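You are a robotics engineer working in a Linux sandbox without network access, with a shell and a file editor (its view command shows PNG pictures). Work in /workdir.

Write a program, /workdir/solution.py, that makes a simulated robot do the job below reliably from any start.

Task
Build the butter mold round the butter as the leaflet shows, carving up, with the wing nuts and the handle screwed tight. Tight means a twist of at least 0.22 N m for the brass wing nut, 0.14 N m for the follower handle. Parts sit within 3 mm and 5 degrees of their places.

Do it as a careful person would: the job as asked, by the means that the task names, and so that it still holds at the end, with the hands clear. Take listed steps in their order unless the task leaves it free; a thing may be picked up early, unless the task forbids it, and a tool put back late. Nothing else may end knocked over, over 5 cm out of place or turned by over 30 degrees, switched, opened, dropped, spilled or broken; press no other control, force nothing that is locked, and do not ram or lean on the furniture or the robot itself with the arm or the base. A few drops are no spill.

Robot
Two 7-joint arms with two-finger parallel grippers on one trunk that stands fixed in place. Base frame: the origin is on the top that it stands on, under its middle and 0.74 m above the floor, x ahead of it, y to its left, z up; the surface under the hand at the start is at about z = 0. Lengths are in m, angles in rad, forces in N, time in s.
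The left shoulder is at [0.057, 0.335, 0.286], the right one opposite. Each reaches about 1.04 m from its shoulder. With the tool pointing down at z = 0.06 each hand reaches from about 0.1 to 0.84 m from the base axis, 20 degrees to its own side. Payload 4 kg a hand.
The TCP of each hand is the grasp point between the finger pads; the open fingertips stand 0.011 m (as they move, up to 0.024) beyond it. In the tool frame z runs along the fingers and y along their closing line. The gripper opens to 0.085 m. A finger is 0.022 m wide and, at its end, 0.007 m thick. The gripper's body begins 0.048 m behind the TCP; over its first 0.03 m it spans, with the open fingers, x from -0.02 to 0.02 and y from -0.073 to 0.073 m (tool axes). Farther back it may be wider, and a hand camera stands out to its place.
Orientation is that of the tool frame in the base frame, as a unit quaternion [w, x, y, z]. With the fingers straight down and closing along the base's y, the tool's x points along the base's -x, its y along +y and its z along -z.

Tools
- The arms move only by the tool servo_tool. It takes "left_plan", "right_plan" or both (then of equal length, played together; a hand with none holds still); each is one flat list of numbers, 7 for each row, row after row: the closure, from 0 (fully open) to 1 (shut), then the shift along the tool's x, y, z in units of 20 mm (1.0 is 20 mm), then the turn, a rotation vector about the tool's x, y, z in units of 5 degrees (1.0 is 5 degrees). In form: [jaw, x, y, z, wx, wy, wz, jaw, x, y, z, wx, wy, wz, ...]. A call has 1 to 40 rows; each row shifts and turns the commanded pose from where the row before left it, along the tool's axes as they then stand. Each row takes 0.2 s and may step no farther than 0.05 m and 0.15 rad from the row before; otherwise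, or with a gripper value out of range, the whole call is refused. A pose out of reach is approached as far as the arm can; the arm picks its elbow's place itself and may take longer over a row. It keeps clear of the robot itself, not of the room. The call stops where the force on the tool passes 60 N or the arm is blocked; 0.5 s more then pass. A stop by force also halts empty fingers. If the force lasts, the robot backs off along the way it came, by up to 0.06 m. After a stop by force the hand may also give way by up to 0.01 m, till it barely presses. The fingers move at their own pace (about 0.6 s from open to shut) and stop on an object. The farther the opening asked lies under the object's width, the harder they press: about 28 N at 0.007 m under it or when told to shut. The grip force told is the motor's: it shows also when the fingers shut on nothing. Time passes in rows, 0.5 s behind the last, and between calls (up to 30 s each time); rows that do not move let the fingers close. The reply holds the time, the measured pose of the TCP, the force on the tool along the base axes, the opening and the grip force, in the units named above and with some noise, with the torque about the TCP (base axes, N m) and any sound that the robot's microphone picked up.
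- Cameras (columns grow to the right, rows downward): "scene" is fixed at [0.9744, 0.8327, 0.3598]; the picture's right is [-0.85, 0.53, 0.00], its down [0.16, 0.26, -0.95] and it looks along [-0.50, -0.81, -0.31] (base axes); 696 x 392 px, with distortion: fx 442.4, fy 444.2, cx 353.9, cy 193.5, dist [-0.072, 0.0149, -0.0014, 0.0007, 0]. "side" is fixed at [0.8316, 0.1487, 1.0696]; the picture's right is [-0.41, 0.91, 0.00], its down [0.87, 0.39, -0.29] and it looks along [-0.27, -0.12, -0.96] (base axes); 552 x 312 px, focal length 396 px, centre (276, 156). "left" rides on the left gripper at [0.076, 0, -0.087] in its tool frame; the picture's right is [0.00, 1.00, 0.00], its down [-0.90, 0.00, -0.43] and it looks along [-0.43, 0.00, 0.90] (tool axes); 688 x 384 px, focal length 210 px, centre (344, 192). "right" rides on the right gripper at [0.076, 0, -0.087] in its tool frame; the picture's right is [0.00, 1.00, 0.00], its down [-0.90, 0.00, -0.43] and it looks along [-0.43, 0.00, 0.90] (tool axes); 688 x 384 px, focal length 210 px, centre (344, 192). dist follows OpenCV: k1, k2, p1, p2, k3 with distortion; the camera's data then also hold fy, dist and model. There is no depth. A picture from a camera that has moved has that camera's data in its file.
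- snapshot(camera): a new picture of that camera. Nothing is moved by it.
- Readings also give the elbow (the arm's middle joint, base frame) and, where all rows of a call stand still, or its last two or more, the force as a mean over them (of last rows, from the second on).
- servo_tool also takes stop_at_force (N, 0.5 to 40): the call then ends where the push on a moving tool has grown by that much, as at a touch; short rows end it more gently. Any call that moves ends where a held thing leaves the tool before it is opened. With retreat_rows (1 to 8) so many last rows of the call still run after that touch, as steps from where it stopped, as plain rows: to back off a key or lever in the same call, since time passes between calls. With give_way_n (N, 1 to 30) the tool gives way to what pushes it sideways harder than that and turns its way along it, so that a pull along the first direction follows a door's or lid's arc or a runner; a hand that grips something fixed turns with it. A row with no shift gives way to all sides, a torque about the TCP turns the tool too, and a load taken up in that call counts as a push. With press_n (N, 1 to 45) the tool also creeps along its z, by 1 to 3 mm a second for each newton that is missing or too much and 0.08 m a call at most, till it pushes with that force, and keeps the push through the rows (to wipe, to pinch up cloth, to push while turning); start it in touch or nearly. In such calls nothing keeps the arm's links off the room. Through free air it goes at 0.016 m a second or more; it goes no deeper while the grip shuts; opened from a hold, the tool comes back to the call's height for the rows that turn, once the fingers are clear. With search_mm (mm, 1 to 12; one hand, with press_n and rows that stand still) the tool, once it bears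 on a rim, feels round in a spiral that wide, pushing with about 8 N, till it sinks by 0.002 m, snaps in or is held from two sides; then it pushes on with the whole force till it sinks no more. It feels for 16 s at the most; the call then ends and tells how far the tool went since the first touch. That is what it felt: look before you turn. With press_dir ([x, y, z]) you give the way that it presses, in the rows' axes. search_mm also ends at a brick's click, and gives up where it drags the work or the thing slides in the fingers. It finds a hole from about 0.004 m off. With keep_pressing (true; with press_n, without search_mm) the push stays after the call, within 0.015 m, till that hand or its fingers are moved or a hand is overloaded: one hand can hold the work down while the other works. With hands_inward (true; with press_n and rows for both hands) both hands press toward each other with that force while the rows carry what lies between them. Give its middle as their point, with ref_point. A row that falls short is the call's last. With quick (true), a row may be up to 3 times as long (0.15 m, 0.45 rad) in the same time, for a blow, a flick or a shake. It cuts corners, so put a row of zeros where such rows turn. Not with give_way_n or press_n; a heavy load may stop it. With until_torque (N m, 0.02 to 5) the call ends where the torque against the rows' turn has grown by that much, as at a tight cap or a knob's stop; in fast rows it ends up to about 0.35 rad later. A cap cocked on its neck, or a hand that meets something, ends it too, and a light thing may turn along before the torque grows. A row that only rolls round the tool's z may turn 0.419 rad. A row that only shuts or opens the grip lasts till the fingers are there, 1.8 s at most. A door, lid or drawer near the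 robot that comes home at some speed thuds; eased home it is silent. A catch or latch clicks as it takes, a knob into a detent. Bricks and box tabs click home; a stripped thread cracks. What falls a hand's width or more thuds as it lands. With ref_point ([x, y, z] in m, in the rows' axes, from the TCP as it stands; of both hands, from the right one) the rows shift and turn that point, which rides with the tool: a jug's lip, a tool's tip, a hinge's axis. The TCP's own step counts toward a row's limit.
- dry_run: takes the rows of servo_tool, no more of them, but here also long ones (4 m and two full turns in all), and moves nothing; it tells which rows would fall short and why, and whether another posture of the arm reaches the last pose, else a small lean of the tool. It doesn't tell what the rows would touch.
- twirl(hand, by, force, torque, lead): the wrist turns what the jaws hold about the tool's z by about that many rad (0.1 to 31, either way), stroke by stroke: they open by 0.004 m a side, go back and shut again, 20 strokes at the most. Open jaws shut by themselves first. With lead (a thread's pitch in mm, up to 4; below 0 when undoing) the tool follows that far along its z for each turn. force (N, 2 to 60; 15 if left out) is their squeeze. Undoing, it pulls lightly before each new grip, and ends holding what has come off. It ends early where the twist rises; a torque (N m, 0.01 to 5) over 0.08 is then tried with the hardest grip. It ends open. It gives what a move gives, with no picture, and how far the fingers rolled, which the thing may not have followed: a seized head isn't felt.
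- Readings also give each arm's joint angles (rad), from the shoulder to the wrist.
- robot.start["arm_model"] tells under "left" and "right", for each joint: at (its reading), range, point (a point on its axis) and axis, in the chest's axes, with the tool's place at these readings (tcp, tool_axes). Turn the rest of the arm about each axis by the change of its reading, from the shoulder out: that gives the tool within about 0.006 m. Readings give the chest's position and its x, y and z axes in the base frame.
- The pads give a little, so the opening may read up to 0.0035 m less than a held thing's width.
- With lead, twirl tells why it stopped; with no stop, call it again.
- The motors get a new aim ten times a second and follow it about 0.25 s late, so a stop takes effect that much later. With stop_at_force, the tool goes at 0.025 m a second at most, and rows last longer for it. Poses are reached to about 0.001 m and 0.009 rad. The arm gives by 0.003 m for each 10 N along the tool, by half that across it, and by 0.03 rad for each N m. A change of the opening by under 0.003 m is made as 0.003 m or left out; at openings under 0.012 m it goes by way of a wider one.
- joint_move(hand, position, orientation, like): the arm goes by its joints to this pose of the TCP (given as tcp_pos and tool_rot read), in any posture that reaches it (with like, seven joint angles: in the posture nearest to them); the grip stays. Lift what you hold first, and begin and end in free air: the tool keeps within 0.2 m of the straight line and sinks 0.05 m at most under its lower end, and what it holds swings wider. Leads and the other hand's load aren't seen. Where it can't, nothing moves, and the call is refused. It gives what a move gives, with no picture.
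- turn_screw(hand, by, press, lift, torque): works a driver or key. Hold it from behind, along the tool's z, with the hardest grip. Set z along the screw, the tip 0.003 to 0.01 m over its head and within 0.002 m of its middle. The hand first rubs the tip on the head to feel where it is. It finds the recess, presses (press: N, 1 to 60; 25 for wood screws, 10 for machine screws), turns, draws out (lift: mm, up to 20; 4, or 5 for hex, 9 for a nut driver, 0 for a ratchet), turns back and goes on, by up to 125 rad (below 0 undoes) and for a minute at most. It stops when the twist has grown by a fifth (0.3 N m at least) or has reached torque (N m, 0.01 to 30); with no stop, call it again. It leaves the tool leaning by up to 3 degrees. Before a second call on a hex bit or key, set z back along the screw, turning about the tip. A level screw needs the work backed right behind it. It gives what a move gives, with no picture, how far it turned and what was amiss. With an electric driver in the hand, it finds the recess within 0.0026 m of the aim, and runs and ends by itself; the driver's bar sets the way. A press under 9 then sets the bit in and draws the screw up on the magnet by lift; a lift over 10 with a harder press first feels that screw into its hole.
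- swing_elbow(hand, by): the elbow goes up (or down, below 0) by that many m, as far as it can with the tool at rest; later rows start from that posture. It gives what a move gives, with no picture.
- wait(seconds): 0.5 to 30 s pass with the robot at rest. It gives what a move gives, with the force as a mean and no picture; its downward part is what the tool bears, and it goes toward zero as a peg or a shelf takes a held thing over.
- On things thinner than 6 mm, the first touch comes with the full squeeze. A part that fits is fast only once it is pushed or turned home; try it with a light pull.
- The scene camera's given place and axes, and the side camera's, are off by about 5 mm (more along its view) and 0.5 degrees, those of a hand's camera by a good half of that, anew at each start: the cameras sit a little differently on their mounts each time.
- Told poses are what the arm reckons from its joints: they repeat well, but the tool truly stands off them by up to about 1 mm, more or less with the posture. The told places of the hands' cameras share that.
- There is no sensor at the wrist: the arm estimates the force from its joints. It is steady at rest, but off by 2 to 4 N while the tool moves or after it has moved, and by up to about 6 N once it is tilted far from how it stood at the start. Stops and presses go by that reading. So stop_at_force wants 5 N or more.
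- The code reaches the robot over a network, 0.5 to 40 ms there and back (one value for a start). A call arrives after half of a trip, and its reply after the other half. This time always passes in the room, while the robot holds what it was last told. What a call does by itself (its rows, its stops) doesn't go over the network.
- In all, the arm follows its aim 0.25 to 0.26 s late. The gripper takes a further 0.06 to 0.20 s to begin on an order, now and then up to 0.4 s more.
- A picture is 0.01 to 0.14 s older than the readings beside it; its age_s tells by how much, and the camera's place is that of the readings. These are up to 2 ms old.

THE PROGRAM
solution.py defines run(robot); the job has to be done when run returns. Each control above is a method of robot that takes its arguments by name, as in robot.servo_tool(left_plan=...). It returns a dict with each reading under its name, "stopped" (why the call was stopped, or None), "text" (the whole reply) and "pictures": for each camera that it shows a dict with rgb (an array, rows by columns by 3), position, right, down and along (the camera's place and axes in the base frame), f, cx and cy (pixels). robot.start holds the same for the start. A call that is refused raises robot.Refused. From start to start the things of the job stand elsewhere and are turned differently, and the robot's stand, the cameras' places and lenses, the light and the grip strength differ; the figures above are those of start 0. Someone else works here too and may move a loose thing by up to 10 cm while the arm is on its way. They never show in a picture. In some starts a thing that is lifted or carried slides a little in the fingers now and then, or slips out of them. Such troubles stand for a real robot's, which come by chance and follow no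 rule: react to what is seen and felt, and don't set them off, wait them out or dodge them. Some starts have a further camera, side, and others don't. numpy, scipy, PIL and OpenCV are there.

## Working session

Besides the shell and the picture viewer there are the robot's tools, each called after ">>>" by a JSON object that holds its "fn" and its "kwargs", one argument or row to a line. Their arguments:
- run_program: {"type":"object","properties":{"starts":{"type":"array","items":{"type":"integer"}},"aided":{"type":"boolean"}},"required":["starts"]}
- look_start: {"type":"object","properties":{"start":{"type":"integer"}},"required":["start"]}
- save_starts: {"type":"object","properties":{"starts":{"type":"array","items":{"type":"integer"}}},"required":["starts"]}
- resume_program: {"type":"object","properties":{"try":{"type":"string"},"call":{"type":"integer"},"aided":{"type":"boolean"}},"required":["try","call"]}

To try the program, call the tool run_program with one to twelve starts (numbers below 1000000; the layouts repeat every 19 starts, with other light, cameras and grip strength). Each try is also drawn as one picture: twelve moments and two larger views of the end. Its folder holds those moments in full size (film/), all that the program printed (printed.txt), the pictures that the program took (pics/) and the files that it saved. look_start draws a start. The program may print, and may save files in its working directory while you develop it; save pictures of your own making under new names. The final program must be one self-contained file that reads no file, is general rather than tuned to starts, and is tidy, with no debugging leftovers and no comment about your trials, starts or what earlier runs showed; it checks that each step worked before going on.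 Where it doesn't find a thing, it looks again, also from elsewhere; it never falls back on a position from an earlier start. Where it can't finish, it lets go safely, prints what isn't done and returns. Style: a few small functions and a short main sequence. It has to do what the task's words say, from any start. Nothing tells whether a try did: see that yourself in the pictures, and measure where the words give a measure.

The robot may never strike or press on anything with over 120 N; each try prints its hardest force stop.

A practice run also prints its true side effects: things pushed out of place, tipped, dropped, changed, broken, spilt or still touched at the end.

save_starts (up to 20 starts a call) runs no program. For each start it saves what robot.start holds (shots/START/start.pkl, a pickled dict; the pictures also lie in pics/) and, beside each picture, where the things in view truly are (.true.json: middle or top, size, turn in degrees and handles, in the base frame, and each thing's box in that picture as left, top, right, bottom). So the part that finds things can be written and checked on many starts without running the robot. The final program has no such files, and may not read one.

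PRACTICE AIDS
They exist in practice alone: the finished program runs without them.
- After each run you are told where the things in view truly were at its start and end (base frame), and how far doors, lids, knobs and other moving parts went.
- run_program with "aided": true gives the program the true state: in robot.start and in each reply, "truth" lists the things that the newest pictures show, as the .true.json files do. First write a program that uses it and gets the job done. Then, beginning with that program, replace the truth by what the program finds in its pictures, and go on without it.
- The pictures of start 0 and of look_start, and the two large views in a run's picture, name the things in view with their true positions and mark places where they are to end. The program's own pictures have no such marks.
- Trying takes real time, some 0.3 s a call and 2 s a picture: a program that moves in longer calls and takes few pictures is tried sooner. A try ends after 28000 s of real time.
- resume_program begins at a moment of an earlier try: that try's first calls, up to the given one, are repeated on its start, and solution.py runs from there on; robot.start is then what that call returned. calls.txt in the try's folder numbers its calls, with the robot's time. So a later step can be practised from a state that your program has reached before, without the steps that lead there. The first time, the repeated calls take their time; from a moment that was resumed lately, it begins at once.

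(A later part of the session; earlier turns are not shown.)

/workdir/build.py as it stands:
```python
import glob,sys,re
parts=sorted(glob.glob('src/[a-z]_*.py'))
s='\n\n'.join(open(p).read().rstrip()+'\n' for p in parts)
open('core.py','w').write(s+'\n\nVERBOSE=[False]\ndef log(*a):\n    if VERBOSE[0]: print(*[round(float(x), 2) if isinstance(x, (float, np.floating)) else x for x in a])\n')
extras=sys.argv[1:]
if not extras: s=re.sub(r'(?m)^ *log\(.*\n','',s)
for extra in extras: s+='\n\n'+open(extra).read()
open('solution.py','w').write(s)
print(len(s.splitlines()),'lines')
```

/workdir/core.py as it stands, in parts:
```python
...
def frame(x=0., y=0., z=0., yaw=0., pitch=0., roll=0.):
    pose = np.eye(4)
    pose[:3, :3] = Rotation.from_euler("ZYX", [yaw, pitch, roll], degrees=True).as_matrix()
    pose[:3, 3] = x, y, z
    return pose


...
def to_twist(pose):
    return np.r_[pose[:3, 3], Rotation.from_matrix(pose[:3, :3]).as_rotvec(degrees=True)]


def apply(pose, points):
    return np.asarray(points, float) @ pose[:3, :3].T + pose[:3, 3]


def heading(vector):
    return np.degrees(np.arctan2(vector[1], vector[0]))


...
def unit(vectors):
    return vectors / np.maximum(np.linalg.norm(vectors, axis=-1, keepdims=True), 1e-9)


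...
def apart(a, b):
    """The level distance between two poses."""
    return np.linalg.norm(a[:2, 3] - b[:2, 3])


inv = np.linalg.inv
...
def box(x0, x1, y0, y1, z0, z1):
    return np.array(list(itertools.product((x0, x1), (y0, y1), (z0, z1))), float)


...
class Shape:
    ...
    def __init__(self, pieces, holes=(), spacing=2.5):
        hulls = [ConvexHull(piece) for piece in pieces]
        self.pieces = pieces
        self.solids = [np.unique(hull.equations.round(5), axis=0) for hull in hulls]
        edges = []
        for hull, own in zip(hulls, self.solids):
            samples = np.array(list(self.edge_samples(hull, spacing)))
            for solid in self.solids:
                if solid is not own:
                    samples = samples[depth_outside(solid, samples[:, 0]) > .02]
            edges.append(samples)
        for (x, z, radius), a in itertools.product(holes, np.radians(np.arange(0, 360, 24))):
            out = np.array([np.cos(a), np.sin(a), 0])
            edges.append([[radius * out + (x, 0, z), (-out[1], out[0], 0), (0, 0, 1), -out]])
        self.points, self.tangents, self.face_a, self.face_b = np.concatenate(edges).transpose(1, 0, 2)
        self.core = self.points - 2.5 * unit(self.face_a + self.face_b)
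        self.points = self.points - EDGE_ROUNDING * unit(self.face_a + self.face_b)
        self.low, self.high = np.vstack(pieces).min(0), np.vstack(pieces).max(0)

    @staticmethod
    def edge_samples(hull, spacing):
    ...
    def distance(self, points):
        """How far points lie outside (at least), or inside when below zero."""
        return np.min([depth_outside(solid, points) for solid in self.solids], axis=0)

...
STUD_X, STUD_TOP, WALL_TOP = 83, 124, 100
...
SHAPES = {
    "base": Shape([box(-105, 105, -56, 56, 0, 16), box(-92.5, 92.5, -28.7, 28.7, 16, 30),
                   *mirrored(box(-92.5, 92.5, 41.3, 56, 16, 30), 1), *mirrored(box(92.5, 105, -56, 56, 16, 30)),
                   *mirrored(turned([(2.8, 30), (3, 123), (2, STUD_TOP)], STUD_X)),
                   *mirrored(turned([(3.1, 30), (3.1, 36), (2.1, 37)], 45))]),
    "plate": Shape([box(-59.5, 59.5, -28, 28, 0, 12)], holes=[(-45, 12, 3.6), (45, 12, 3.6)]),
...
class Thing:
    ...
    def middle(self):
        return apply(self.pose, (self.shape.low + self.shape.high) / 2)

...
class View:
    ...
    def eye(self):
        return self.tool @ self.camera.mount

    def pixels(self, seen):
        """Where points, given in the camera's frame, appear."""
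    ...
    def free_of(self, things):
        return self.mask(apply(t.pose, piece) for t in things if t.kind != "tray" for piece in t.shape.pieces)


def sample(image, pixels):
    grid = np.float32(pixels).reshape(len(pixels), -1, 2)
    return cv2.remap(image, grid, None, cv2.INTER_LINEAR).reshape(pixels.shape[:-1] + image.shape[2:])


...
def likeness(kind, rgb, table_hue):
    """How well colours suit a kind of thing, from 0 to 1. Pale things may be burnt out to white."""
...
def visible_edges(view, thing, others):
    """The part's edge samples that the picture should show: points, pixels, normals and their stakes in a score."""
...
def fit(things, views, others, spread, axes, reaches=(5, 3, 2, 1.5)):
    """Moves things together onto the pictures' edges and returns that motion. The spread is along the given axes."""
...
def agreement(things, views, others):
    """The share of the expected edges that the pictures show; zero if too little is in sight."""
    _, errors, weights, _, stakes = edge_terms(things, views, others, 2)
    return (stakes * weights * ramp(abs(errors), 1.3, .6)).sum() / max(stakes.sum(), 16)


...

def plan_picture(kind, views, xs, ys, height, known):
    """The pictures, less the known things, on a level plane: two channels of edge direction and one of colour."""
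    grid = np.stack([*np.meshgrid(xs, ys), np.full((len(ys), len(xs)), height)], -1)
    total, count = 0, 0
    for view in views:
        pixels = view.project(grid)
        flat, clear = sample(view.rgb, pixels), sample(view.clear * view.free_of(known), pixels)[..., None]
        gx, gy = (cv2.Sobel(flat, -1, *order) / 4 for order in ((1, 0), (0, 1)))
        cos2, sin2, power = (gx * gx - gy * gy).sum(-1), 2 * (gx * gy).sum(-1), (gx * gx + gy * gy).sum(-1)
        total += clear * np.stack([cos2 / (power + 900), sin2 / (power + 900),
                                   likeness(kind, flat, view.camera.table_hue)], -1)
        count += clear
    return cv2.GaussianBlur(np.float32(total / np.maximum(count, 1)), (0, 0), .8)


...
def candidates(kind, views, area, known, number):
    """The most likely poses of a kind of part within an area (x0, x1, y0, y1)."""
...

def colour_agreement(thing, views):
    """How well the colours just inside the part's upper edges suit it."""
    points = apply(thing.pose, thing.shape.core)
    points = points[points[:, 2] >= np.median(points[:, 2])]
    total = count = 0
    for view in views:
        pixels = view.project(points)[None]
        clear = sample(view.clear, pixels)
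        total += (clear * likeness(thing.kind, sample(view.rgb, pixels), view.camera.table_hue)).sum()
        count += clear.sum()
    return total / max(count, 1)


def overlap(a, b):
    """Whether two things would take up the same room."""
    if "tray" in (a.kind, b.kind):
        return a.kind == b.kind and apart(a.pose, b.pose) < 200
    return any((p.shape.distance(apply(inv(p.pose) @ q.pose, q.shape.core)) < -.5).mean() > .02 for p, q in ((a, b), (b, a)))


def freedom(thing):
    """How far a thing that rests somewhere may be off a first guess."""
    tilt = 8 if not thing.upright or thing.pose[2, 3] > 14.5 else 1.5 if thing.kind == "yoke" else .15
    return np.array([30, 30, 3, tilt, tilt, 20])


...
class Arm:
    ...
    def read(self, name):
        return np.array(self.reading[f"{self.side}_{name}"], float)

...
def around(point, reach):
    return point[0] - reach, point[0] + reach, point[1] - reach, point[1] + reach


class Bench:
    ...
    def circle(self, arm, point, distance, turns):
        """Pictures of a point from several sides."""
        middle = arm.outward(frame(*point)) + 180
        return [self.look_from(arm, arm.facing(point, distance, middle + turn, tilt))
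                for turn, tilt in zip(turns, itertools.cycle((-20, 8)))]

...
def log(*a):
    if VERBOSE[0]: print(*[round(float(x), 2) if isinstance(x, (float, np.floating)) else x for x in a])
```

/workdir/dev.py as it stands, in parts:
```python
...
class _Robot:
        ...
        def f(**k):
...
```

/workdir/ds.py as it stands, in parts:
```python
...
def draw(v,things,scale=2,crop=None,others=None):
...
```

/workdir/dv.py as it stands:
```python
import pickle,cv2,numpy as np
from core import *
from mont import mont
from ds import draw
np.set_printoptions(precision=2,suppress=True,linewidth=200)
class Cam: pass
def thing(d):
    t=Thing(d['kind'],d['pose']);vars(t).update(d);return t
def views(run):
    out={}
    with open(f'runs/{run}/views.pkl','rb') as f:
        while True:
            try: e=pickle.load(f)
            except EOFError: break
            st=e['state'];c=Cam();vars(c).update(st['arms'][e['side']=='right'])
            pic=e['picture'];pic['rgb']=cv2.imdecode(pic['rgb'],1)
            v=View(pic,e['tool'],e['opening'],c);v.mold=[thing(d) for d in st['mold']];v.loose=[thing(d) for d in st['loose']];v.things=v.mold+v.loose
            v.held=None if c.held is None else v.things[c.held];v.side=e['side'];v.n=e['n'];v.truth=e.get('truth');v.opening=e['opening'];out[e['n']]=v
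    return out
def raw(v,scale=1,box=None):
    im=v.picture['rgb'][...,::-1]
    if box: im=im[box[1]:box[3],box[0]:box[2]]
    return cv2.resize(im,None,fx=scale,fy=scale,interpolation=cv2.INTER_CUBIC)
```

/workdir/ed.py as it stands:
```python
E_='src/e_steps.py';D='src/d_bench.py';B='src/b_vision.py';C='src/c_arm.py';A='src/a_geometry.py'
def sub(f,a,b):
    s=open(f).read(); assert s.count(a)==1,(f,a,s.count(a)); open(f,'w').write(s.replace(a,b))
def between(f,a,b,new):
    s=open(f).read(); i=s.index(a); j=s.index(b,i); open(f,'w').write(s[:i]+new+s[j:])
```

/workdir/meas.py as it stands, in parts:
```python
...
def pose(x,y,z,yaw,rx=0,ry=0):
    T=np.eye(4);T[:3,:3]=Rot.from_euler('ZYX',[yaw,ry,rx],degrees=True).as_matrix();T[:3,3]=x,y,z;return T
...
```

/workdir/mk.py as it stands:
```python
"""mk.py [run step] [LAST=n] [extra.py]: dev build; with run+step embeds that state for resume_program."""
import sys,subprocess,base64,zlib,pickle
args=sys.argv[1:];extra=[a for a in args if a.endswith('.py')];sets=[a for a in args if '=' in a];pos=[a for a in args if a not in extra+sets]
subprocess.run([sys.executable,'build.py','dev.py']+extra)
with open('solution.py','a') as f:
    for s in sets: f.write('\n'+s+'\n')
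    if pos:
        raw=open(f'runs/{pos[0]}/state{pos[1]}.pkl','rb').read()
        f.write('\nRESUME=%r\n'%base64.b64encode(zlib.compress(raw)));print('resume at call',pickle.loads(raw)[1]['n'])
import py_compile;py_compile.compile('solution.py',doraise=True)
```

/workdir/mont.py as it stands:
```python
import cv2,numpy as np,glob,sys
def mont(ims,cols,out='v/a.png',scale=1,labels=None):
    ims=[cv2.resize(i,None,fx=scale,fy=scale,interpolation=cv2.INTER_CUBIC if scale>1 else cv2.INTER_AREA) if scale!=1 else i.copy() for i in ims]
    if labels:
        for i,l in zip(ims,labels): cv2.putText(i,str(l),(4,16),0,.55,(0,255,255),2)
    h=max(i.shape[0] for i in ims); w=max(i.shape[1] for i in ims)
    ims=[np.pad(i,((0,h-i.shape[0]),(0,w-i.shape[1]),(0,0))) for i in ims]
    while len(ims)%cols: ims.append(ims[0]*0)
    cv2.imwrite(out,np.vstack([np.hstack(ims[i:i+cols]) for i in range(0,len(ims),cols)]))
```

```bash
cd /workdir; python build.py >/dev/null; python mk.py; cat > /tmp/t.py <<'E'
from dv import *
import core
V=views('034_start141')
for ns in [(404,407),(468,471),(474,),(513,516),(577,580)]:
    vs=[V[n] for n in ns];others=[t for t in vs[0].things if t.kind!='wing nut'];out=[]
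    for yaw in range(-90,90,15):
        t=Thing('wing nut',frame(631,418,4.5,yaw))
        fit([t],vs,others,freedom(t),frame(*t.middle))
        out.append('%d:%d/%.2f/%.2f'%(yaw,heading(t.pose[:,0]),agreement([t],vs,others),colour_agreement(t,vs)))
        if yaw==-45: best_=t
    print(ns,*out);print(best_.pose[:3,3],[ (round(heading(p[:,0])),p[:3,3].round().tolist()) for p in candidates('wing nut',vs,around((631,418),30),others,4)][:5])
print([(t.kind,to_twist(t.pose)) for t in others if t.kind=='tray'])
t=Thing('wing nut',frame(631,418,5,-45))
ims=[]
for n in (468,471,474):
    fit([t],[V[n]],[],freedom(t),frame(*t.middle),(2,1.5));print(t.pose[:3,3],heading(t.pose[:,0]),agreement([t],[V[n]],[]))
    ims.append(draw(V[n],[t],6,10))
mont(ims,3)
E
PYTHONPATH=. python /tmp/t.py
```

```text
1508 linesTraceback (most recent call last):
  File "/tmp/t.py", line 1, in <module>
    from dv import *
  File "/workdir/dv.py", line 1, in <module>
    import pickle,cv2,numpy as np
ModuleNotFoundError: No module named 'cv2'
```

View /workdir/v/a.png

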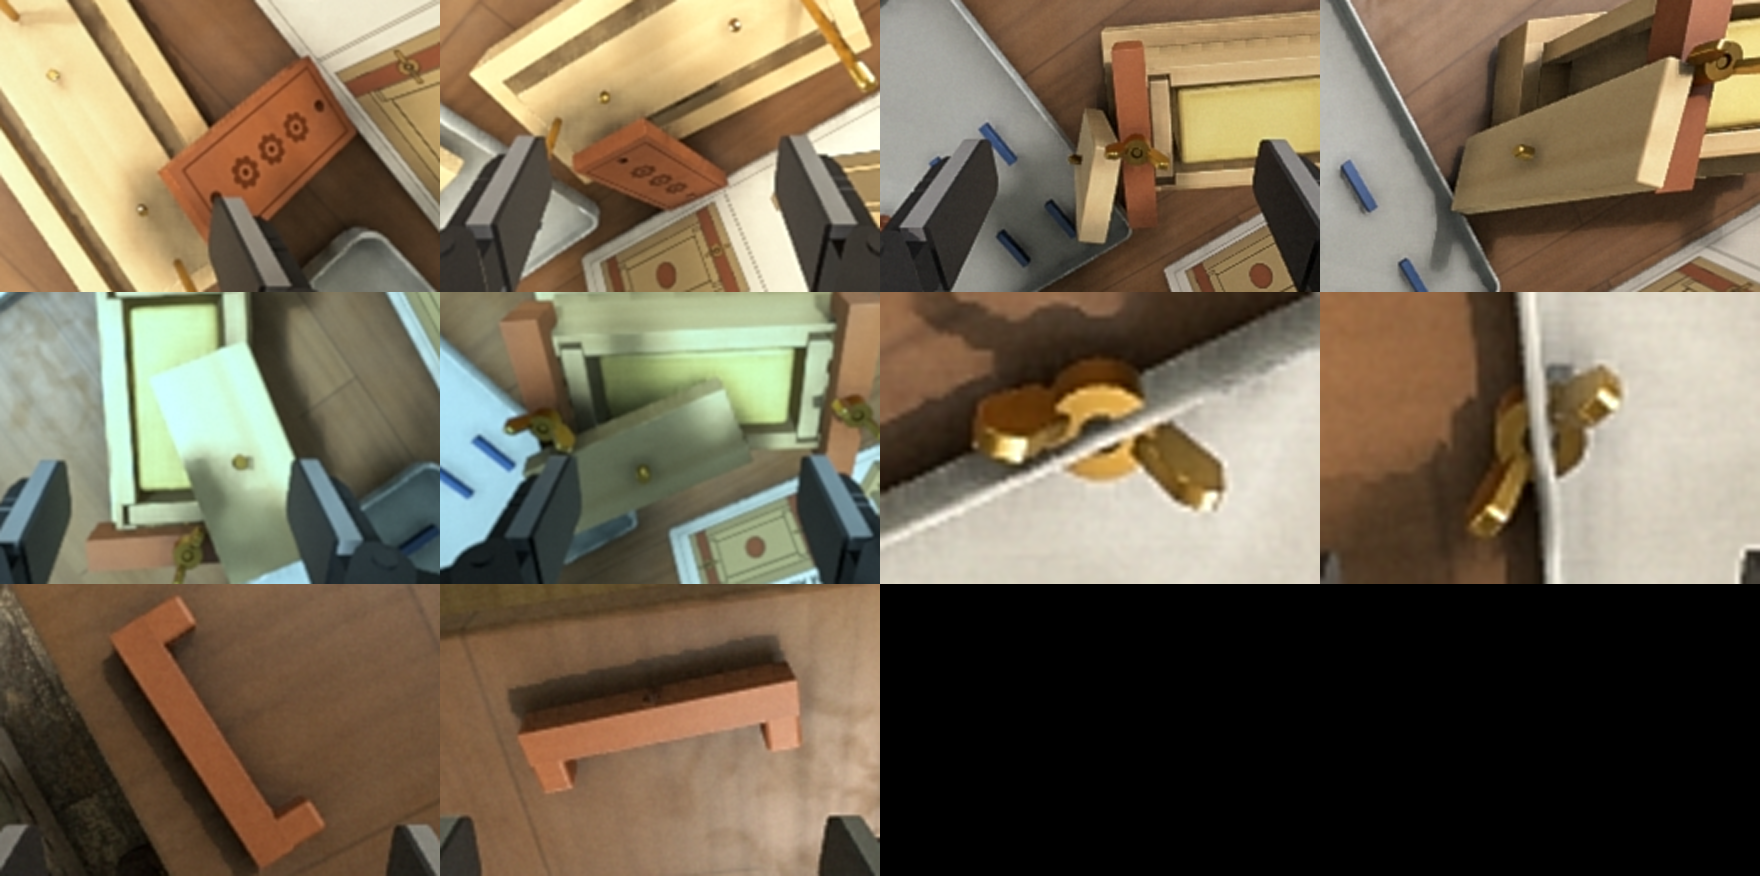

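```bash
cd /workdir; python - < /tmp/t.py
```

```text
(404, 407) -90:-84/0.29/0.30 -75:-63/0.37/0.34 -60:-63/0.36/0.34 -45:-44/0.68/0.71 -30:-44/0.68/0.71 -15:-18/0.39/0.41 0:-3/0.46/0.32 15:14/0.37/0.31 30:20/0.32/0.30 45:53/0.24/0.34 60:53/0.25/0.34 75:88/0.22/0.31
[631.01 418.63   4.93] [(0, [631.0, 420.0, 3.0]), (168, [621.0, 427.0, 3.0]), (159, [640.0, 409.0, 3.0]), (177, [646.0, 424.0, 3.0]), (-33, [635.0, 424.0, 10.0])]
(468, 471) -90:-85/0.27/0.29 -75:-62/0.36/0.32 -60:-45/0.71/0.75 -45:-45/0.72/0.75 -30:-22/0.42/0.43 -15:-7/0.40/0.36 0:-4/0.42/0.33 15:13/0.39/0.30 30:24/0.35/0.30 45:39/0.26/0.31 60:56/0.21/0.31 75:75/0.25/0.31
[631.09 418.51   4.84] [(0, [631.0, 418.0, 3.0]), (177, [619.0, 424.0, 3.0]), (177, [643.0, 412.0, 3.0]), (168, [630.0, 429.0, 3.0]), (-33, [635.0, 425.0, 10.0])]
(474,) -90:-84/0.15/0.30 -75:-64/0.32/0.30 -60:-44/0.57/0.80 -45:-44/0.58/0.80 -30:-30/0.37/0.64 -15:-13/0.50/0.37 0:-5/0.53/0.39 15:7/0.45/0.31 30:24/0.24/0.27 45:40/0.19/0.27 60:56/0.12/0.24 75:66/0.11/0.27
[630.76 418.64   4.38] [(0, [633.0, 418.0, 3.0]), (177, [618.0, 424.0, 3.0]), (168, [628.0, 429.0, 3.0]), (177, [643.0, 414.0, 3.0]), (132, [612.0, 424.0, 10.0])]
(513, 516) -90:-84/0.29/0.28 -75:-64/0.37/0.31 -60:-44/0.69/0.70 -45:-44/0.69/0.70 -30:-44/0.69/0.70 -15:-14/0.36/0.40 0:-4/0.41/0.33 15:10/0.35/0.30 30:28/0.30/0.30 45:48/0.26/0.34 60:50/0.24/0.34 75:75/0.23/0.31
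[631.1  418.59   4.92] [(0, [631.0, 420.0, 3.0]), (168, [621.0, 427.0, 3.0]), (159, [640.0, 409.0, 3.0]), (177, [610.0, 424.0, 3.0]), (-33, [635.0, 422.0, 10.0])]
(577, 580) -90:-85/0.29/0.29 -75:-63/0.35/0.32 -60:-44/0.67/0.71 -45:-44/0.67/0.71 -30:-44/0.67/0.71 -15:-7/0.41/0.39 0:-6/0.39/0.37 15:7/0.39/0.30 30:32/0.27/0.30 45:56/0.12/0.26 60:55/0.22/0.32 75:77/0.26/0.31
[630.93 418.63   4.68] [(0, [631.0, 420.0, 3.0]), (177, [618.0, 424.0, 3.0]), (159, [640.0, 409.0, 3.0]), (177, [646.0, 423.0, 3.0]), (-33, [635.0, 422.0, 10.0])]
[('tray', array([ 553.27, -300.83,   -2.43,    0.  ,    0.07,  176.76])), ('tray', array([ 535.15,  279.42,   -2.17,   -0.09,    0.41, -179.92]))]
[630.81 418.84   4.35] -44.85032157820463 0.701551522033816
[630.94 418.21   4.21] -45.13988621378559 0.7260026513961835
[630.65 418.65   4.19] -44.11939928131304 0.5680780295688311
```

```bash
cd /workdir; cp -r src /tmp/src_034; python - <<'E'
from ed import *
sub(B,'''def colour_agreement(thing, views):''','''def clue_maps(kind, view, known, blur):
    """The picture's edge directions, less the edges of known things, and its colour's likeness."""
    cos2, sin2 = edge_directions(view.rgb)
    fresh = view.clear.copy()
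    for thing in known:
        for pixel in visible_edges(view, thing, known)[1]:
            cv2.circle(fresh, pixel.round().astype(int).tolist(), 2, 0, -1)
    colour = likeness(kind, view.rgb, view.camera.table_hue) * view.clear * (1 + view.free_of(known)) / 4
    return cv2.GaussianBlur(np.dstack([cos2 * fresh * blur, sin2 * fresh * blur, colour]), (0, 0), blur)


def clue_scores(shape, turns, middles, views, maps):
    """How well each of many poses puts the shape's edges on the clues."""
    some = np.linspace(0, len(shape.points) - 1, 48).astype(int)
    points, tangents, face_a, face_b = (np.float32(a[some].T) for a in (
        shape.points - shape.middle, shape.tangents, shape.face_a, shape.face_b))
    total = 0
    for view, clues in zip(views, maps):
        back = inv(view.eye)
        turn, middle = np.float32(back[:3, :3] @ turns), np.float32(apply(back, middles))[..., None]
        seen, along = turn @ points + middle, turn @ tangents
        shown = np.minimum((seen * (turn @ face_a)).sum(1), (seen * (turn @ face_b)).sum(1)) < 0
        dx, dy = (along[:, i] * seen[:, 2] - seen[:, i] * along[:, 2] for i in (0, 1))
        cos2, sin2, colour = np.moveaxis(sample(clues, view.pixels(np.moveaxis(seen, 1, 2))), -1, 0)
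        edge = (cos2 * (dy * dy - dx * dx) - 2 * sin2 * dx * dy) / (dx * dx + dy * dy + 1)
        total += ((edge + colour) * shown).sum(1) / shown.sum(1).clip(1)
    return total


def tumbled(kind, views, point, known, reach=130):
    """Likely poses near a point for a part that may lie or lean in any way: random ones, improved by trial."""
    shape, random = SHAPES[kind], np.random.default_rng(0)
    corners = box(*np.ravel([shape.low, shape.high], "F")) - shape.middle
    maps = functools.cache(lambda blur: [clue_maps(kind, view, known, blur) for view in views])

    def judged(turns, middles, blur):
        middles[:, 2] = np.maximum(middles[:, 2], -(turns[:, 2] @ corners.T).min(1))
        return clue_scores(shape, turns, middles, views, maps(blur))

    def jiggled(turns, spread):
        return Rotation.from_rotvec(random.normal(size=(len(turns), 3)) * spread, degrees=True).as_matrix() @ turns

    turns, middles = [], []
    for lean, top in itertools.product((0, 15, 90), (0, 0, 0, 60, 60, 150, 150)):
        rests = Rotation.create_group("O").as_matrix()[random.integers(24, size=20000)]
        tried = jiggled(jiggled(rests, (lean, lean, 0)), (0, 0, 180))
        places = random.uniform((point[0] - reach, point[1] - reach, 0), (point[0] + reach, point[1] + reach, top), (len(tried), 3))
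        keep = judged(tried, places, 4).argsort()[-30:]
        turns, middles = [*turns, *tried[keep]], [*middles, *places[keep]]
    for blur, spread, number in [(4, 6, 600), (4, 4, 500), (3, 4, 400), (3, 3, 300), (2, 2, 200), (2, 2, 150), (1.5, 1, 100), (1, 1, 60)]:
        size = spread * (np.arange(30 * len(turns)) % 30 / 20)[:, None]
        turns = jiggled(np.repeat(turns, 30, 0), 1.3 * size)
        middles = np.repeat(middles, 30, 0) + size * random.normal(size=(len(turns), 3))
        scores = judged(turns, middles, blur).reshape(-1, 30)
        keep = (scores.argmax(1) + 30 * np.arange(len(scores)))[scores.max(1).argsort()[::-1][:number]]
        turns, middles = turns[keep], middles[keep]
    poses = []
    for turn, middle in zip(turns, middles):
        pose = np.block([[turn, middle[:, None]], [np.eye(4)[3]]])
        if all(abs(to_twist(inv(pose) @ other)).max() > 6 for other in poses):
            poses.append(pose)
    return [pose @ frame(*-shape.middle) for pose in poses[:12]]


def colour_agreement(thing, views):''')
sub(B,'''        gx, gy = (cv2.Sobel(flat, -1, *order) / 4 for order in ((1, 0), (0, 1)))
        cos2, sin2, power = (gx * gx - gy * gy).sum(-1), 2 * (gx * gy).sum(-1), (gx * gx + gy * gy).sum(-1)
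        total += clear * np.stack([cos2 / (power + 900), sin2 / (power + 900),
                                   likeness(kind, flat, view.camera.table_hue)], -1)
''','''        total += clear * np.dstack([*edge_directions(flat), likeness(kind, flat, view.camera.table_hue)])
''')
sub(B,'''def plan_picture(kind''','''def edge_directions(image):
    """The cosine and sine of twice the gradient's angle, fading where the edge is faint."""
    gx, gy = (cv2.Sobel(image, -1, *order) / 4 for order in ((1, 0), (0, 1)))
    power = (gx * gx + gy * gy).sum(-1) + 900
    return (gx * gx - gy * gy).sum(-1) / power, 2 * (gx * gy).sum(-1) / power


def plan_picture(kind''')
sub(A,'''np.vstack(pieces).max(0)
''','''np.vstack(pieces).max(0)
        self.middle = (self.low + self.high) / 2
''')
sub(B,"apply(self.pose, (self.shape.low + self.shape.high) / 2)","apply(self.pose, self.shape.middle)")
E
python build.py >/dev/null; python mk.py; cat > t_hunt.py <<'E'
from dv import *
import sys,time,core
from multiprocessing import Pool
CASES=[('034_start157','plate',(71,74,77,80),(472,-32),(404,8,28)),('034_start129','follower',(668,671,674,677),(468,29),(462,74,123)),
 ('034_start166','follower',(600,603,606,610),(472,83),(494,163,71)),('034_start158','yoke',(301,305,308,311),(478,448),(467,539,9))]
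def one(c):
    cv2.setNumThreads(1)
    run,kind,ns,pt,true=c;V=views(run);vs=[V[n] for n in ns]
    known=[t for t in vs[-1].things if t.kind!=kind or (t.step and t in vs[-1].mold and kind=='yoke')]
    t0=time.process_time();P=tumbled(kind,vs,pt,known);out=f'{run} {time.process_time()-t0:.0f}s'
    res=[]
    for p in P:
        t=Thing(kind,p);d0=np.linalg.norm(t.middle-true);fit([t],vs,known,np.array([30,30,30,8,8,20]),frame(*t.middle))
        t.score=agreement([t],vs,known);res.append(t)
        out+=f' [{d0:.0f}>{np.linalg.norm(t.middle-true):.0f} t{np.degrees(np.arccos(t.pose[2,2])):.0f} {t.score:.2f}/{colour_agreement(t,vs):.2f}]'
    t=max(res,key=lambda t:t.score*min(1,.3+colour_agreement(t,vs)))
    return out,cv2.resize(draw(vs[1],[t],2,40,known),(400,300))
if __name__=='__main__':
    with Pool(2) as p: R=p.map(one,CASES)
    for o,_ in R: print(o)
    mont([i for _,i in R],4)
E
python t_hunt.py
```

```text
1577 lines
Still running in the background as job /tmp/bash_jobs.1000/b218a3dfb4a8 (pid 19887).
```

```bash
top -bn1 | head -12; cat /tmp/bash_jobs.1000/b218a3dfb4a8/stderr | tail -5
```

```text
top - 00:18:27 up 1 day,  6:31,  0 users,  load average: 0.00, 0.37, 0.42
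Tasks: 86 total, 1 running, 85 sleep, 0 d-sleep, 0 stopped, 0 zombie
%Cpu(s):  0.0 us,  0.0 sy,  0.0 ni,100.0 id,  0.0 wa,  0.0 hi,  0.0 si,  0.0 st 
MiB Mem :   3984.7 total,   2319.0 free,   1743.3 used,     92.8 buff/cache     
MiB Swap:      0.0 total,      0.0 free,      0.0 used.   2241.4 avail Mem 

  PID USER      PR  NI    VIRT    RES    SHR S  %CPU  %MEM     TIME+ COMMAND
    1 root      10 -10   66008  13892  10136 S   0.0   0.3   5:32.76 process_a+
    2 root      20   0       0      0      0 S   0.0   0.0   0:00.01 kthreadd
    3 root      20   0       0      0      0 S   0.0   0.0   0:00.00 pool_work+
    4 root       0 -20       0      0      0 I   0.0   0.0   0:00.00 kworker/R+
    5 root       0 -20       0      0      0 I   0.0   0.0   0:00.00 kworker/R+
```

```bash
cd /workdir; kill -- -$(cat /tmp/bash_jobs.1000/b218a3dfb4a8/pid); sed -i 's/^def views(run):/def views(run,only=None):/; s/^            st=e\[.state.\];c=Cam()/            if only is not None and e["n"] not in only: continue\n&/' dv.py; sed -i 's/V=views(run);vs/V=views(run,ns);vs/' t_hunt.py; time OMP_NUM_THREADS=1 timeout 280 python t_hunt.py
```

```text
034_start157 9s [1>0 t22 0.87/0.99] [2>0 t158 0.87/0.99] [1>0 t158 0.87/0.99] [3>0 t22 0.87/0.99] [5>4 t161 0.62/0.73] [11>4 t27 0.58/0.88] [5>4 t19 0.60/0.74] [22>22 t140 0.28/0.76] [17>10 t148 0.37/0.83] [24>28 t138 0.24/0.70] [24>23 t40 0.24/0.75] [31>30 t138 0.27/0.68]
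034_start129 9s [219>217 t90 0.20/0.79] [204>211 t69 0.13/0.81] [194>193 t91 0.14/0.83] [203>205 t68 0.19/0.68] [185>193 t79 0.24/0.81] [187>191 t72 0.16/0.69] [199>192 t77 0.23/0.89] [221>227 t21 0.26/0.88] [196>193 t75 0.30/0.80] [207>219 t37 0.20/0.90] [181>183 t79 0.25/0.81] [189>192 t70 0.14/0.81]
034_start166 10s [153>153 t107 0.38/0.63] [154>155 t118 0.40/0.67] [153>153 t90 0.43/0.63] [165>165 t150 0.00/0.91] [153>153 t90 0.42/0.62] [149>147 t151 0.07/0.85] [131>129 t157 0.30/0.76] [147>147 t176 0.00/0.84] [141>132 t135 0.17/0.82] [152>152 t115 0.39/0.62] [147>147 t176 0.00/0.84] [159>159 t150 0.00/0.89]
034_start158 9s [1>0 t89 0.76/1.00] [1>0 t89 0.76/1.00] [2>0 t89 0.76/1.00] [3>0 t90 0.76/1.00] [3>0 t89 0.76/1.00] [3>0 t90 0.76/1.00] [8>9 t123 0.41/0.78] [12>13 t90 0.52/0.79] [5>0 t90 0.76/1.00] [16>17 t88 0.46/0.55] [9>8 t122 0.41/0.80] [4>0 t90 0.76/1.00]
real	0m23.276s
user	0m41.286s
sys	0m2.548s
```

```bash
cd /workdir; cat > /tmp/t.py <<'E'
from t_hunt import *
ims=[]
for (run,kind,ns,pt,true) in CASES[1:3]:
    V=views(run,ns);vs=[V[n] for n in ns];known=[t for t in vs[-1].things if t.kind!=kind]
    sh=SHAPES[kind];res=[]
    starts=[frame(*true,yaw,p,r) for yaw in (110,120,-70) for p in (-6,6) for r in(-6,6)] if '129' in run else [frame(*true,yaw,p,r) for yaw in (40,60,80,220,240,260) for p in (-75,75,105,-105) for r in (0,)]
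    for s in starts:
        t=Thing(kind,s@frame(*-sh.middle));fit([t],vs,known,np.array([30,30,30,8,8,20]),frame(*t.middle),(8,6,5,3,2,1.5));t.score=agreement([t],vs,known);res.append(t)
    t=max(res,key=lambda t:t.score);print(t.middle,t.score,colour_agreement(t,vs),np.degrees(np.arccos(t.pose[2,2])))
    P=tumbled(kind,vs,pt,known);f=Thing(kind,P[0]);print('false',f.middle)
    for blur in (4,2,1):
        maps=[clue_maps(kind,v,known,blur) for v in vs]
        for mm in (maps,[m*np.float32((1,1,0)) for m in maps]):
            print(blur,[np.round([clue_scores(sh,x.pose[None,:3,:3],x.middle[None],[v],[m])[0] for v,m in zip(vs,mm)],2) for x in (t,f)])
    ims+=[draw(vs[2],[t,f],1,None,known),np.uint8(np.clip(np.dstack([np.hypot(*maps[2][...,:2].transpose(2,0,1))]*2+[maps[2][...,2]])*400,0,255))]
mont(ims,2)
E
OMP_NUM_THREADS=1 timeout 280 python - < /tmp/t.py
```

```text
[463.44  72.55 123.7 ] 0.1482714631538079 0.47585732 17.030768281649298
false [ 561.68 -115.6    77.14]
4 [array([0.04, 0.13, 0.13, 0.09]), array([0.38, 1.01, 0.28, 0.64])]
4 [array([0.02, 0.04, 0.09, 0.  ]), array([-0.  ,  0.61,  0.05,  0.34])]
2 [array([0.06, 0.13, 0.12, 0.12]), array([0.4 , 0.81, 0.27, 0.49])]
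2 [array([0.04, 0.02, 0.07, 0.02]), array([0.01, 0.42, 0.04, 0.18])]
1 [array([0.08, 0.14, 0.1 , 0.13]), array([0.42, 0.63, 0.26, 0.41])]
1 [array([0.05, 0.02, 0.05, 0.02]), array([0.02, 0.24, 0.02, 0.09])]
[487.38 154.65  67.5 ] 0.8730347194943443 0.8218319 97.98282252383976
false [346.7  123.59  68.08]
4 [array([0.81, 0.62, 0.3 , 0.13]), array([1.2 , 0.8 , 0.48, 0.  ])]
4 [array([ 0.62,  0.38,  0.22, -0.02]), array([0.93, 0.55, 0.23, 0.  ])]
2 [array([0.72, 0.56, 0.31, 0.14]), array([0.88, 0.68, 0.42, 0.  ])]
2 [array([ 0.51,  0.31,  0.2 , -0.02]), array([0.61, 0.43, 0.16, 0.  ])]
1 [array([0.58, 0.49, 0.27, 0.15]), array([0.67, 0.57, 0.36, 0.  ])]
1 [array([ 0.38,  0.23,  0.15, -0.01]), array([0.39, 0.32, 0.1 , 0.  ])]
```

View /workdir/v/a.png

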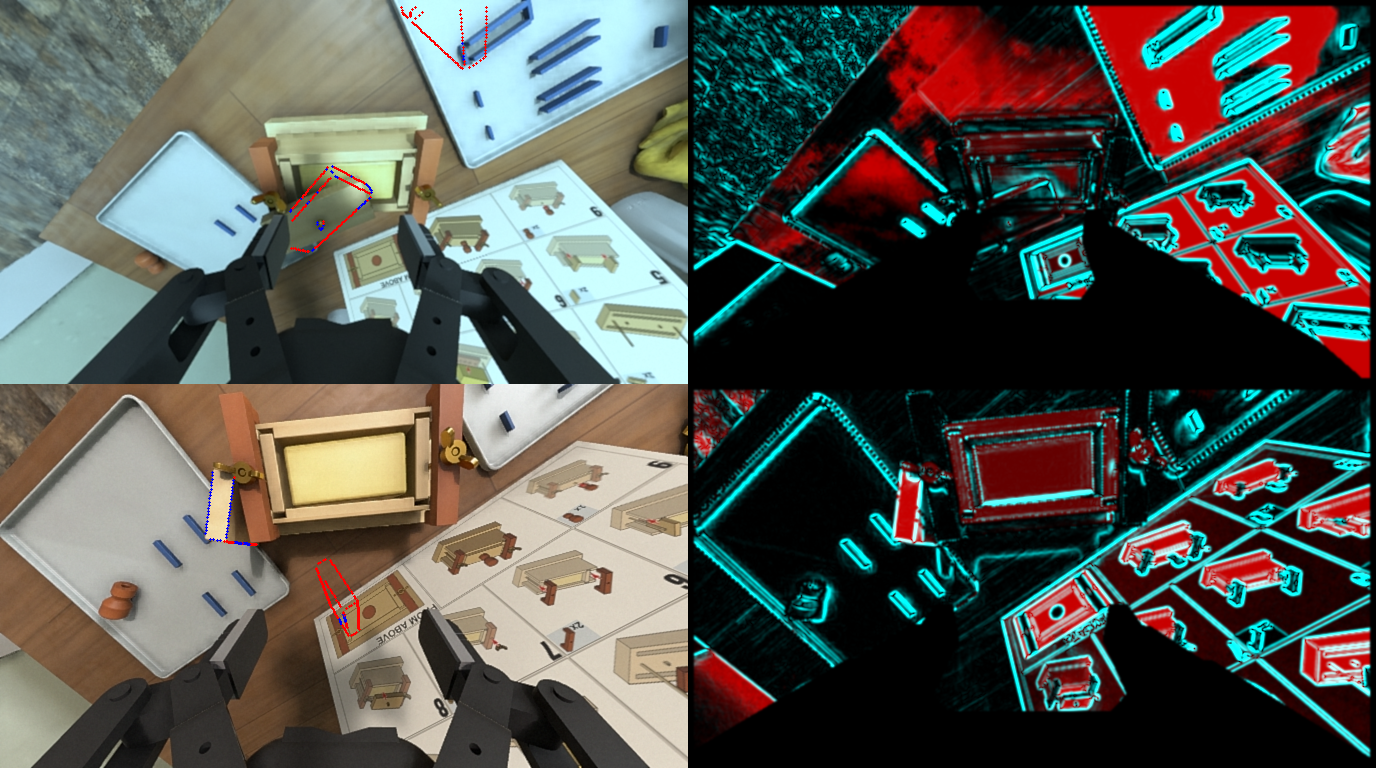

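```bash
cd /workdir; python - <<'E'
from ed import *
between(B,"def clue_maps","def colour_agreement",'''def clue_maps(kind, view, known, blur):
    """The picture's edge directions, weaker in clutter and less those of known things, and its colour's likeness."""
    edges = np.dstack(edge_directions(view.rgb, 150)) * view.clear[..., None]
    for thing in known:
        for pixel in visible_edges(view, thing, known)[1]:
            cv2.circle(edges, pixel.round().astype(int).tolist(), 2, (0, 0), -1)
    edges /= 1 + 8 * cv2.GaussianBlur(np.linalg.norm(edges, axis=-1), (0, 0), 5)[..., None]
    colour = likeness(kind, view.rgb, view.camera.table_hue) * view.clear
    return cv2.GaussianBlur(np.dstack([edges * 2.5 * blur, .2 * colour]), (0, 0), blur)


def clue_scores(shape, turns, middles, views, maps):
    """How well each of many poses puts the shape's edges on the clues."""
    some = np.linspace(0, len(shape.points) - 1, 48).astype(int)
    points, tangents, face_a, face_b = (np.float32(a[some].T) for a in (
        shape.points - shape.middle, shape.tangents, shape.face_a, shape.face_b))
    total = 0
    for view, clues in zip(views, maps):
        back = inv(view.eye)
        turn, middle = np.float32(back[:3, :3] @ turns), np.float32(apply(back, middles))[..., None]
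        seen, along = turn @ points + middle, turn @ tangents
        shown = np.minimum((seen * (turn @ face_a)).sum(1), (seen * (turn @ face_b)).sum(1)) < 0
        dx, dy = (along[:, i] * seen[:, 2] - seen[:, i] * along[:, 2] for i in (0, 1))
        cos2, sin2, colour = np.moveaxis(sample(clues, view.pixels(np.moveaxis(seen, 1, 2))), -1, 0)
        edge = (cos2 * (dy * dy - dx * dx) - 2 * sin2 * dx * dy) / (dx * dx + dy * dy + 1)
        total += np.sqrt(np.maximum(((edge + colour) * shown).sum(1) / shown.sum(1).clip(1), 0) + .05)
    return total


def fittest(scores, turns, middles, number):
    """The best poses, but only one for each place and attitude."""
    order = scores.argsort()[::-1]
    niches = np.hstack([middles // 20, abs(turns[:, :, 0]) // .5, abs(turns[:, 2, 1:]) // .5])[order]
    keep = order[np.sort(np.unique(niches, axis=0, return_index=True)[1])[:number]]
    return turns[keep], middles[keep]


def tumbled(kind, views, point, known, reach=130):
    """Likely poses near a point for a part that may lie or lean in any way: random ones, improved by trial."""
    shape, base, random = SHAPES[kind], known[0], np.random.default_rng(0)
    corners = box(*np.ravel([shape.low, shape.high], "F")) - shape.middle
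    maps = functools.cache(lambda blur: [clue_maps(kind, view, known, blur) for view in views])

    def jiggled(turns, spread):
        return Rotation.from_rotvec(random.normal(size=(len(turns), 3)) * spread, degrees=True).as_matrix() @ turns

    def judged(turns, middles, blur, number):
        resting = -(turns[:, 2] @ corners.T).min(1)
        on_mold = (abs(apply(inv(base.pose), middles)) < base.shape.high + 25)[:, :2].all(1)
        middles[:, 2] = np.clip(middles[:, 2], resting, resting + np.where(on_mold, STUD_TOP, 18))
        return fittest(clue_scores(shape, turns, middles, views, maps(blur)), turns, middles, number)

    seeds = []
    for lean, top in itertools.product((0, 10, 25, 90), (0, 0, 60, 90, 150, 150, 150)):
        turns = jiggled(Rotation.create_group("O").as_matrix()[random.integers(24, size=25000)], (lean, lean, 0))
        x0, x1, y0, y1 = around(point, reach)
        seeds.append(judged(jiggled(turns, (0, 0, 180)), random.uniform((x0, y0, 0), (x1, y1, top), (25000, 3)), 3.5, 35))
    turns, middles = map(np.concatenate, zip(*seeds))
    for blur, number in [(3.5, 800), (3.5, 600), (3, 500), (2.5, 400), (2, 300), (1.5, 200), (1.5, 100), (1, 50), (1, 25)]:
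        sizes = blur * np.tile(np.arange(30) / 20, len(turns))[:, None]
        tried = np.repeat(middles, 30, 0) + sizes * random.normal(size=(len(sizes), 3))
        turns, middles = judged(jiggled(np.repeat(turns, 30, 0), 1.3 * sizes), tried, blur, number)
    return [np.block([[turn, middle[:, None]], [np.eye(4)[3]]]) @ frame(*-shape.middle) for turn, middle in zip(turns, middles)]


''')
sub(B,'def edge_directions(image):','def edge_directions(image, faint):')
sub(B,'.sum(-1) + 900','.sum(-1) + faint')
sub(B,'edge_directions(flat)','edge_directions(flat, 900)')
s=open('t_hunt.py').read()
s=s.replace("        out+=f' [","        t.note=f' [{len(res)}: ").replace("    t=max(res","    out+=''.join(t.note for t in sorted(res,key=lambda t:-t.score*min(1,.3+colour_agreement(t,vs)))[:5])\n    t=max(res")
open('t_hunt.py','w').write(s)
E
python build.py >/dev/null; python mk.py; time OMP_NUM_THREADS=1 timeout 280 python t_hunt.py
```

```text
1578 lines
034_start157 15s [1: 1>0 t158 0.87/0.99] [16: 18>1 t23 0.83/0.97] [3: 7>4 t27 0.63/0.89] [6: 10>4 t161 0.62/0.73] [5: 15>4 t156 0.56/0.93]
034_start129 15s [2: 2>1 t9 0.81/0.49] [1: 13>11 t171 0.83/0.29] [20: 14>11 t170 0.80/0.31] [10: 66>50 t134 0.45/0.37] [14: 67>48 t137 0.44/0.38]
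034_start166 15s [17: 134>132 t180 0.92/0.64] [19: 134>132 t180 0.92/0.64] [4: 117>122 t168 0.49/0.75] [5: 117>118 t175 0.46/0.69] [21: 155>153 t177 0.44/0.83]
034_start158 15s [2: 1>0 t89 0.76/1.00] [1: 1>0 t89 0.76/1.00] [20: 9>0 t89 0.76/1.00] [14: 15>12 t179 0.49/0.81] [7: 14>12 t178 0.48/0.81]
real	0m35.743s
user	1m7.506s
sys	0m2.487s
```

```bash
cd /workdir; cat > /tmp/t.py <<'E'
from t_hunt import *
run,kind,ns,pt,true=CASES[2]
V=views(run,ns);vs=[V[n] for n in ns];known=[t for t in vs[-1].things if t.kind!=kind];sh=SHAPES[kind]
print([(t.kind,t.middle.round().tolist()) for t in known if apart(t.pose,known[0].pose)>100])
real=core.fittest;k=[0]
def spy(scores,turns,middles,number):
    near=(np.linalg.norm(middles-(490,159,69),axis=1)<15)&(abs(turns[:,2,0])>.9)
    k[0]+=1
    if k[0]>28 or near.any() and k[0]%3==0: print(k[0],near.sum(),scores[near].max(initial=0).round(2),scores.max().round(2),np.sort(scores)[-number].round(2),end=' | ')
    return real(scores,turns,middles,number)
core.fittest=spy
P=tumbled(kind,vs,pt,known)
for p in P[:25]:
    t=Thing(kind,p);print(t.middle.round().astype(int),round(np.degrees(np.arccos(t.pose[2,2]))),'X' if any(overlap(t,o) for o in known) else '',end=';')
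E
OMP_NUM_THREADS=1 timeout 280 python - < /tmp/t.py
```

```text
[('tray', [536.0, 332.0, 6.0]), ('tray', [521.0, -246.0, 6.0]), ('handle', [520.0, 407.0, 18.0])]
3 42 2.12 2.67 2.42 | 6 30 2.1 2.64 2.33 | 9 63 2.31 2.62 2.41 | 12 51 2.03 2.61 2.34 | 15 44 2.25 2.67 2.37 | 18 29 2.14 2.63 2.34 | 21 15 1.79 2.68 2.28 | 24 31 1.93 2.61 2.35 | 27 12 1.82 2.59 2.28 | 29 0 0.0 2.91 2.63 | 30 0 0.0 2.93 2.73 | 31 0 0.0 2.89 2.72 | 32 0 0.0 2.82 2.67 | 33 0 0.0 2.74 2.61 | 34 0 0.0 2.6 2.53 | 35 0 0.0 2.61 2.56 | 36 0 0.0 2.44 2.42 | 37 0 0.0 2.45 2.43 | [460  25  23] 177 X;[461  28  22] 172 X;[460  25  23] 177 X;[471  49  81] 171 X;[470  49  82] 172 X;[460  25  23] 177 X;[467  40  35] 169 X;[471  48  79] 170 X;[468  41  36] 169 X;[472  48  79] 170 X;[460  22  20] 176 X;[459  20  22] 176 X;[460  22  20] 176 X;[459  24  20] 177 X;[462  22  20] 175 X;[459  20  22] 175 X;[461  33  78] 175 X;[453  18  47] 157 X;[461  33  78] 175 X;[459  24  62] 133 X;[460  19  22] 175 X;[459  20  19] 176 X;[459  20  19] 176 X;[468  43  41] 168 X;[468  39  41] 170 X;
```

```bash
cd /workdir; python - <<'E'
from ed import *
sub(B,'''        return fittest(clue_scores(shape, turns, middles, views, maps(blur)), turns, middles, number)
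''','''        points = (np.moveaxis(turns @ spine.T, 2, 0) + middles).reshape(-1, 3)
        room = np.min([thing.shape.distance(apply(inv(thing.pose), points)) for thing in near], axis=0)
        free = room.reshape(len(spine), -1).min(0) > -1.5
        turns, middles = turns[free], middles[free]
        return fittest(clue_scores(shape, turns, middles, views, maps(blur)), turns, middles, number)
''')
sub(B,'''    maps = functools.cache(lambda blur''','''    spine = np.array([(x, 0, 0) for x in (-.7, 0, .7)]) * shape.high
    near = [base] + [thing for thing in known[1:] if np.linalg.norm(thing.middle[:2] - point[:2]) < 2 * reach]
    maps = functools.cache(lambda blur''')
sub(B,"middles // 20","middles // 30")
E
python build.py >/dev/null; python mk.py; time OMP_NUM_THREADS=1 timeout 280 python t_hunt.py
```

```text
1584 lines
034_start157 19s [2: 2>0 t22 0.87/0.99] [1: 4>0 t22 0.87/0.99] [8: 15>1 t22 0.86/0.97] [6: 19>9 t31 0.45/0.80] [3: 8>8 t31 0.45/0.80]
034_start129 21s [20: 205>210 t79 0.38/0.67] [21: 194>194 t75 0.34/0.84] [5: 65>45 t139 0.43/0.38] [7: 67>44 t140 0.43/0.38] [3: 190>203 t78 0.29/0.75]
034_start166 23s [25: 130>139 t79 0.69/0.75] [9: 175>176 t169 0.65/0.81] [7: 174>179 t169 0.60/0.77] [14: 174>177 t171 0.59/0.79] [10: 176>183 t166 0.58/0.76]
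034_start158 23s [2: 3>0 t89 0.76/1.00] [1: 1>0 t89 0.76/1.00] [6: 18>13 t90 0.52/0.79] [4: 12>12 t180 0.50/0.82] [13: 11>12 t177 0.48/0.80]
real	0m50.350s
user	1m31.892s
sys	0m5.048s
```

```bash
cd /workdir; python - <<'E'
from ed import *
between(B,"def clue_maps","def fittest",'''def clue_maps(kind, view, known, blur):
    """The picture's edge directions, less those of known things, and where it is plain and of a suitable colour."""
    edges = np.dstack(edge_directions(view.rgb, P[0])) * view.clear[..., None]
    plain = (P[1] + (1 - P[1]) * likeness(kind, view.rgb, view.camera.table_hue) - P[2] * np.linalg.norm(edges, axis=-1)) * view.clear
    for thing in known:
        for pixel in visible_edges(view, thing, known)[1]:
            cv2.circle(edges, pixel.round().astype(int).tolist(), 2, (0, 0), -1)
    edges /= 1 + P[3] * cv2.GaussianBlur(np.linalg.norm(edges, axis=-1), (0, 0), 5)[..., None]
    return np.dstack([cv2.GaussianBlur(edges, (0, 0), blur) * blur * (1 + P[3] / 5), cv2.GaussianBlur(plain, (0, 0), 1.5)])


P = [150, .3, 1.5, 8, .3, .1]


def clue_scores(shape, turns, middles, views, maps):
    """How well each of many poses puts the shape's edges, of all three directions, and its inside on the clues."""
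    direction = abs(shape.tangents).argmax(1)
    some = np.concatenate([np.quantile(np.flatnonzero(direction == axis), np.linspace(0, 1, 16), method="lower") for axis in range(3)])
    points, inside, tangents, face_a, face_b = (np.float32(a.T) for a in (
        shape.points[some] - shape.middle, (shape.core[some[::3]] - shape.middle) * .65, shape.tangents[some], shape.face_a[some], shape.face_b[some]))
    edge_sum = shown_sum = plain = 0
    for view, clues in zip(views, maps):
        back = inv(view.eye)
        turn, middle = np.float32(back[:3, :3] @ turns), np.float32(apply(back, middles))[..., None]
        seen, along = turn @ points + middle, turn @ tangents
        shown = np.minimum((seen * (turn @ face_a)).sum(1), (seen * (turn @ face_b)).sum(1)) < 0
        dx, dy = (along[:, i] * seen[:, 2] - seen[:, i] * along[:, 2] for i in (0, 1))
        cos2, sin2, _ = np.moveaxis(sample(clues, view.pixels(np.moveaxis(seen, 1, 2))), -1, 0)
        edge_sum += shown * (cos2 * (dy * dy - dx * dx) - 2 * sin2 * dx * dy) / (dx * dx + dy * dy + 1)
        shown_sum += shown
        plain += sample(clues, view.pixels(np.moveaxis(turn @ inside + middle, 1, 2)))[..., 2].mean(1)
    each = np.sqrt(np.maximum(edge_sum / len(views), 0) + P[5] ** 2).reshape(len(turns), 3, -1).mean(2)
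    return each @ unit(np.sqrt(shape.high - shape.low)) + P[4] * plain / len(views)


''')
s=open('t_hunt.py').read()
s=s.replace("(467,539,9))]","""(467,539,9)),
 ('031_start129','side board',None,(441,53),(441,52,71)),('034_start161','follower',-1,(480,0),(499,-29,107)),('034_start164','end board',(38,)*0+tuple(range(16,30)),(560,-300),(565,-349,39)),
 ('034_start168','side board',tuple(range(16,30)),(480,-250),(480,-300,46))]
import re
def pickviews(run,ns):
    if ns is None:
        V=views(run,range(160,185));return [V[n] for n in sorted(V)[:5]]
    if ns==-1:
        n=[int(l.split()[0]) for l in open(f'runs/{run}/log.txt') if 'STEP 13' in l][0];V=views(run,range(n+1,n+20));return list(V.values())
    V=views(run,ns)
    if ns[0]==16:
        later=list(views(run,range(52,62)).values())[0]
        cams={v.side:v.camera for v in views(run,range(52,95)).values()}
        for v in V.values(): v.things=later.things;v.mold=later.mold;v.camera=cams[v.side]
    return list(V.values())""")
s=s.replace("V=views(run,ns);vs=[V[n] for n in ns]","vs=pickviews(run,ns)")
s=s.replace("if t.kind!=kind or (t.step and t in vs[-1].mold and kind=='yoke')]","if (t.kind!=kind or t in vs[-1].mold and kind=='yoke' or kind.endswith('board') and np.linalg.norm(t.middle-true)>20 and (t.step is None or t in vs[-1].mold)) and t.kind!='handle']")
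s=s.replace("[:5])","[:3])").replace("out=f'{run} ","out=f'{run[4:]} {kind} {len(vs)}v ").replace("if __name__=='__main__':","if __name__=='__main__':\n    if sys.argv[1:]: core.P[:]=eval(sys.argv[1])").replace("    res=[]\n","    res=[]\n").replace("P=tumbled","PP=tumbled").replace("for p in P:","for p in PP:")
open('t_hunt.py','w').write(s)
E
python build.py >/dev/null; python mk.py; time OMP_NUM_THREADS=1 timeout 400 python t_hunt.py
```

```text
1590 lines
start157 plate 4v 20s [1: 3>3 t18 0.61/0.99] [22: 8>3 t23 0.58/0.97] [10: 17>8 t28 0.46/0.77]
start129 follower 4v 23s [11: 197>220 t76 0.36/0.91] [7: 220>222 t75 0.34/0.78] [9: 199>221 t76 0.33/0.88]
start166 follower 4v 24s [16: 147>157 t172 0.61/0.74] [5: 140>135 t6 0.38/0.92] [1: 125>126 t141 0.38/0.71]
start158 yoke 4v 24s [3: 8>0 t90 0.76/1.00] [2: 8>0 t90 0.76/1.00] [17: 18>14 t89 0.51/0.78]
start129 side board 4v 22s [14: 14>20 t167 0.50/0.47] [12: 15>12 t173 0.49/0.47] [16: 16>17 t172 0.49/0.46]
start161 follower 4v 23s [14: 79>85 t38 0.55/0.85] [25: 67>72 t90 0.51/0.94] [22: 78>85 t48 0.42/0.88]
start164 end board 5v 25s [1: 1>6 t177 0.53/0.93] [3: 11>6 t91 0.52/0.83] [2: 3>3 t92 0.50/0.88]
start168 side board 5v 25s [2: 1>1 t0 0.67/0.90] [4: 3>1 t180 0.67/0.90] [1: 1>1 t0 0.67/0.90]
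real	1m53.783s
user	3m27.035s
sys	0m10.714s
```

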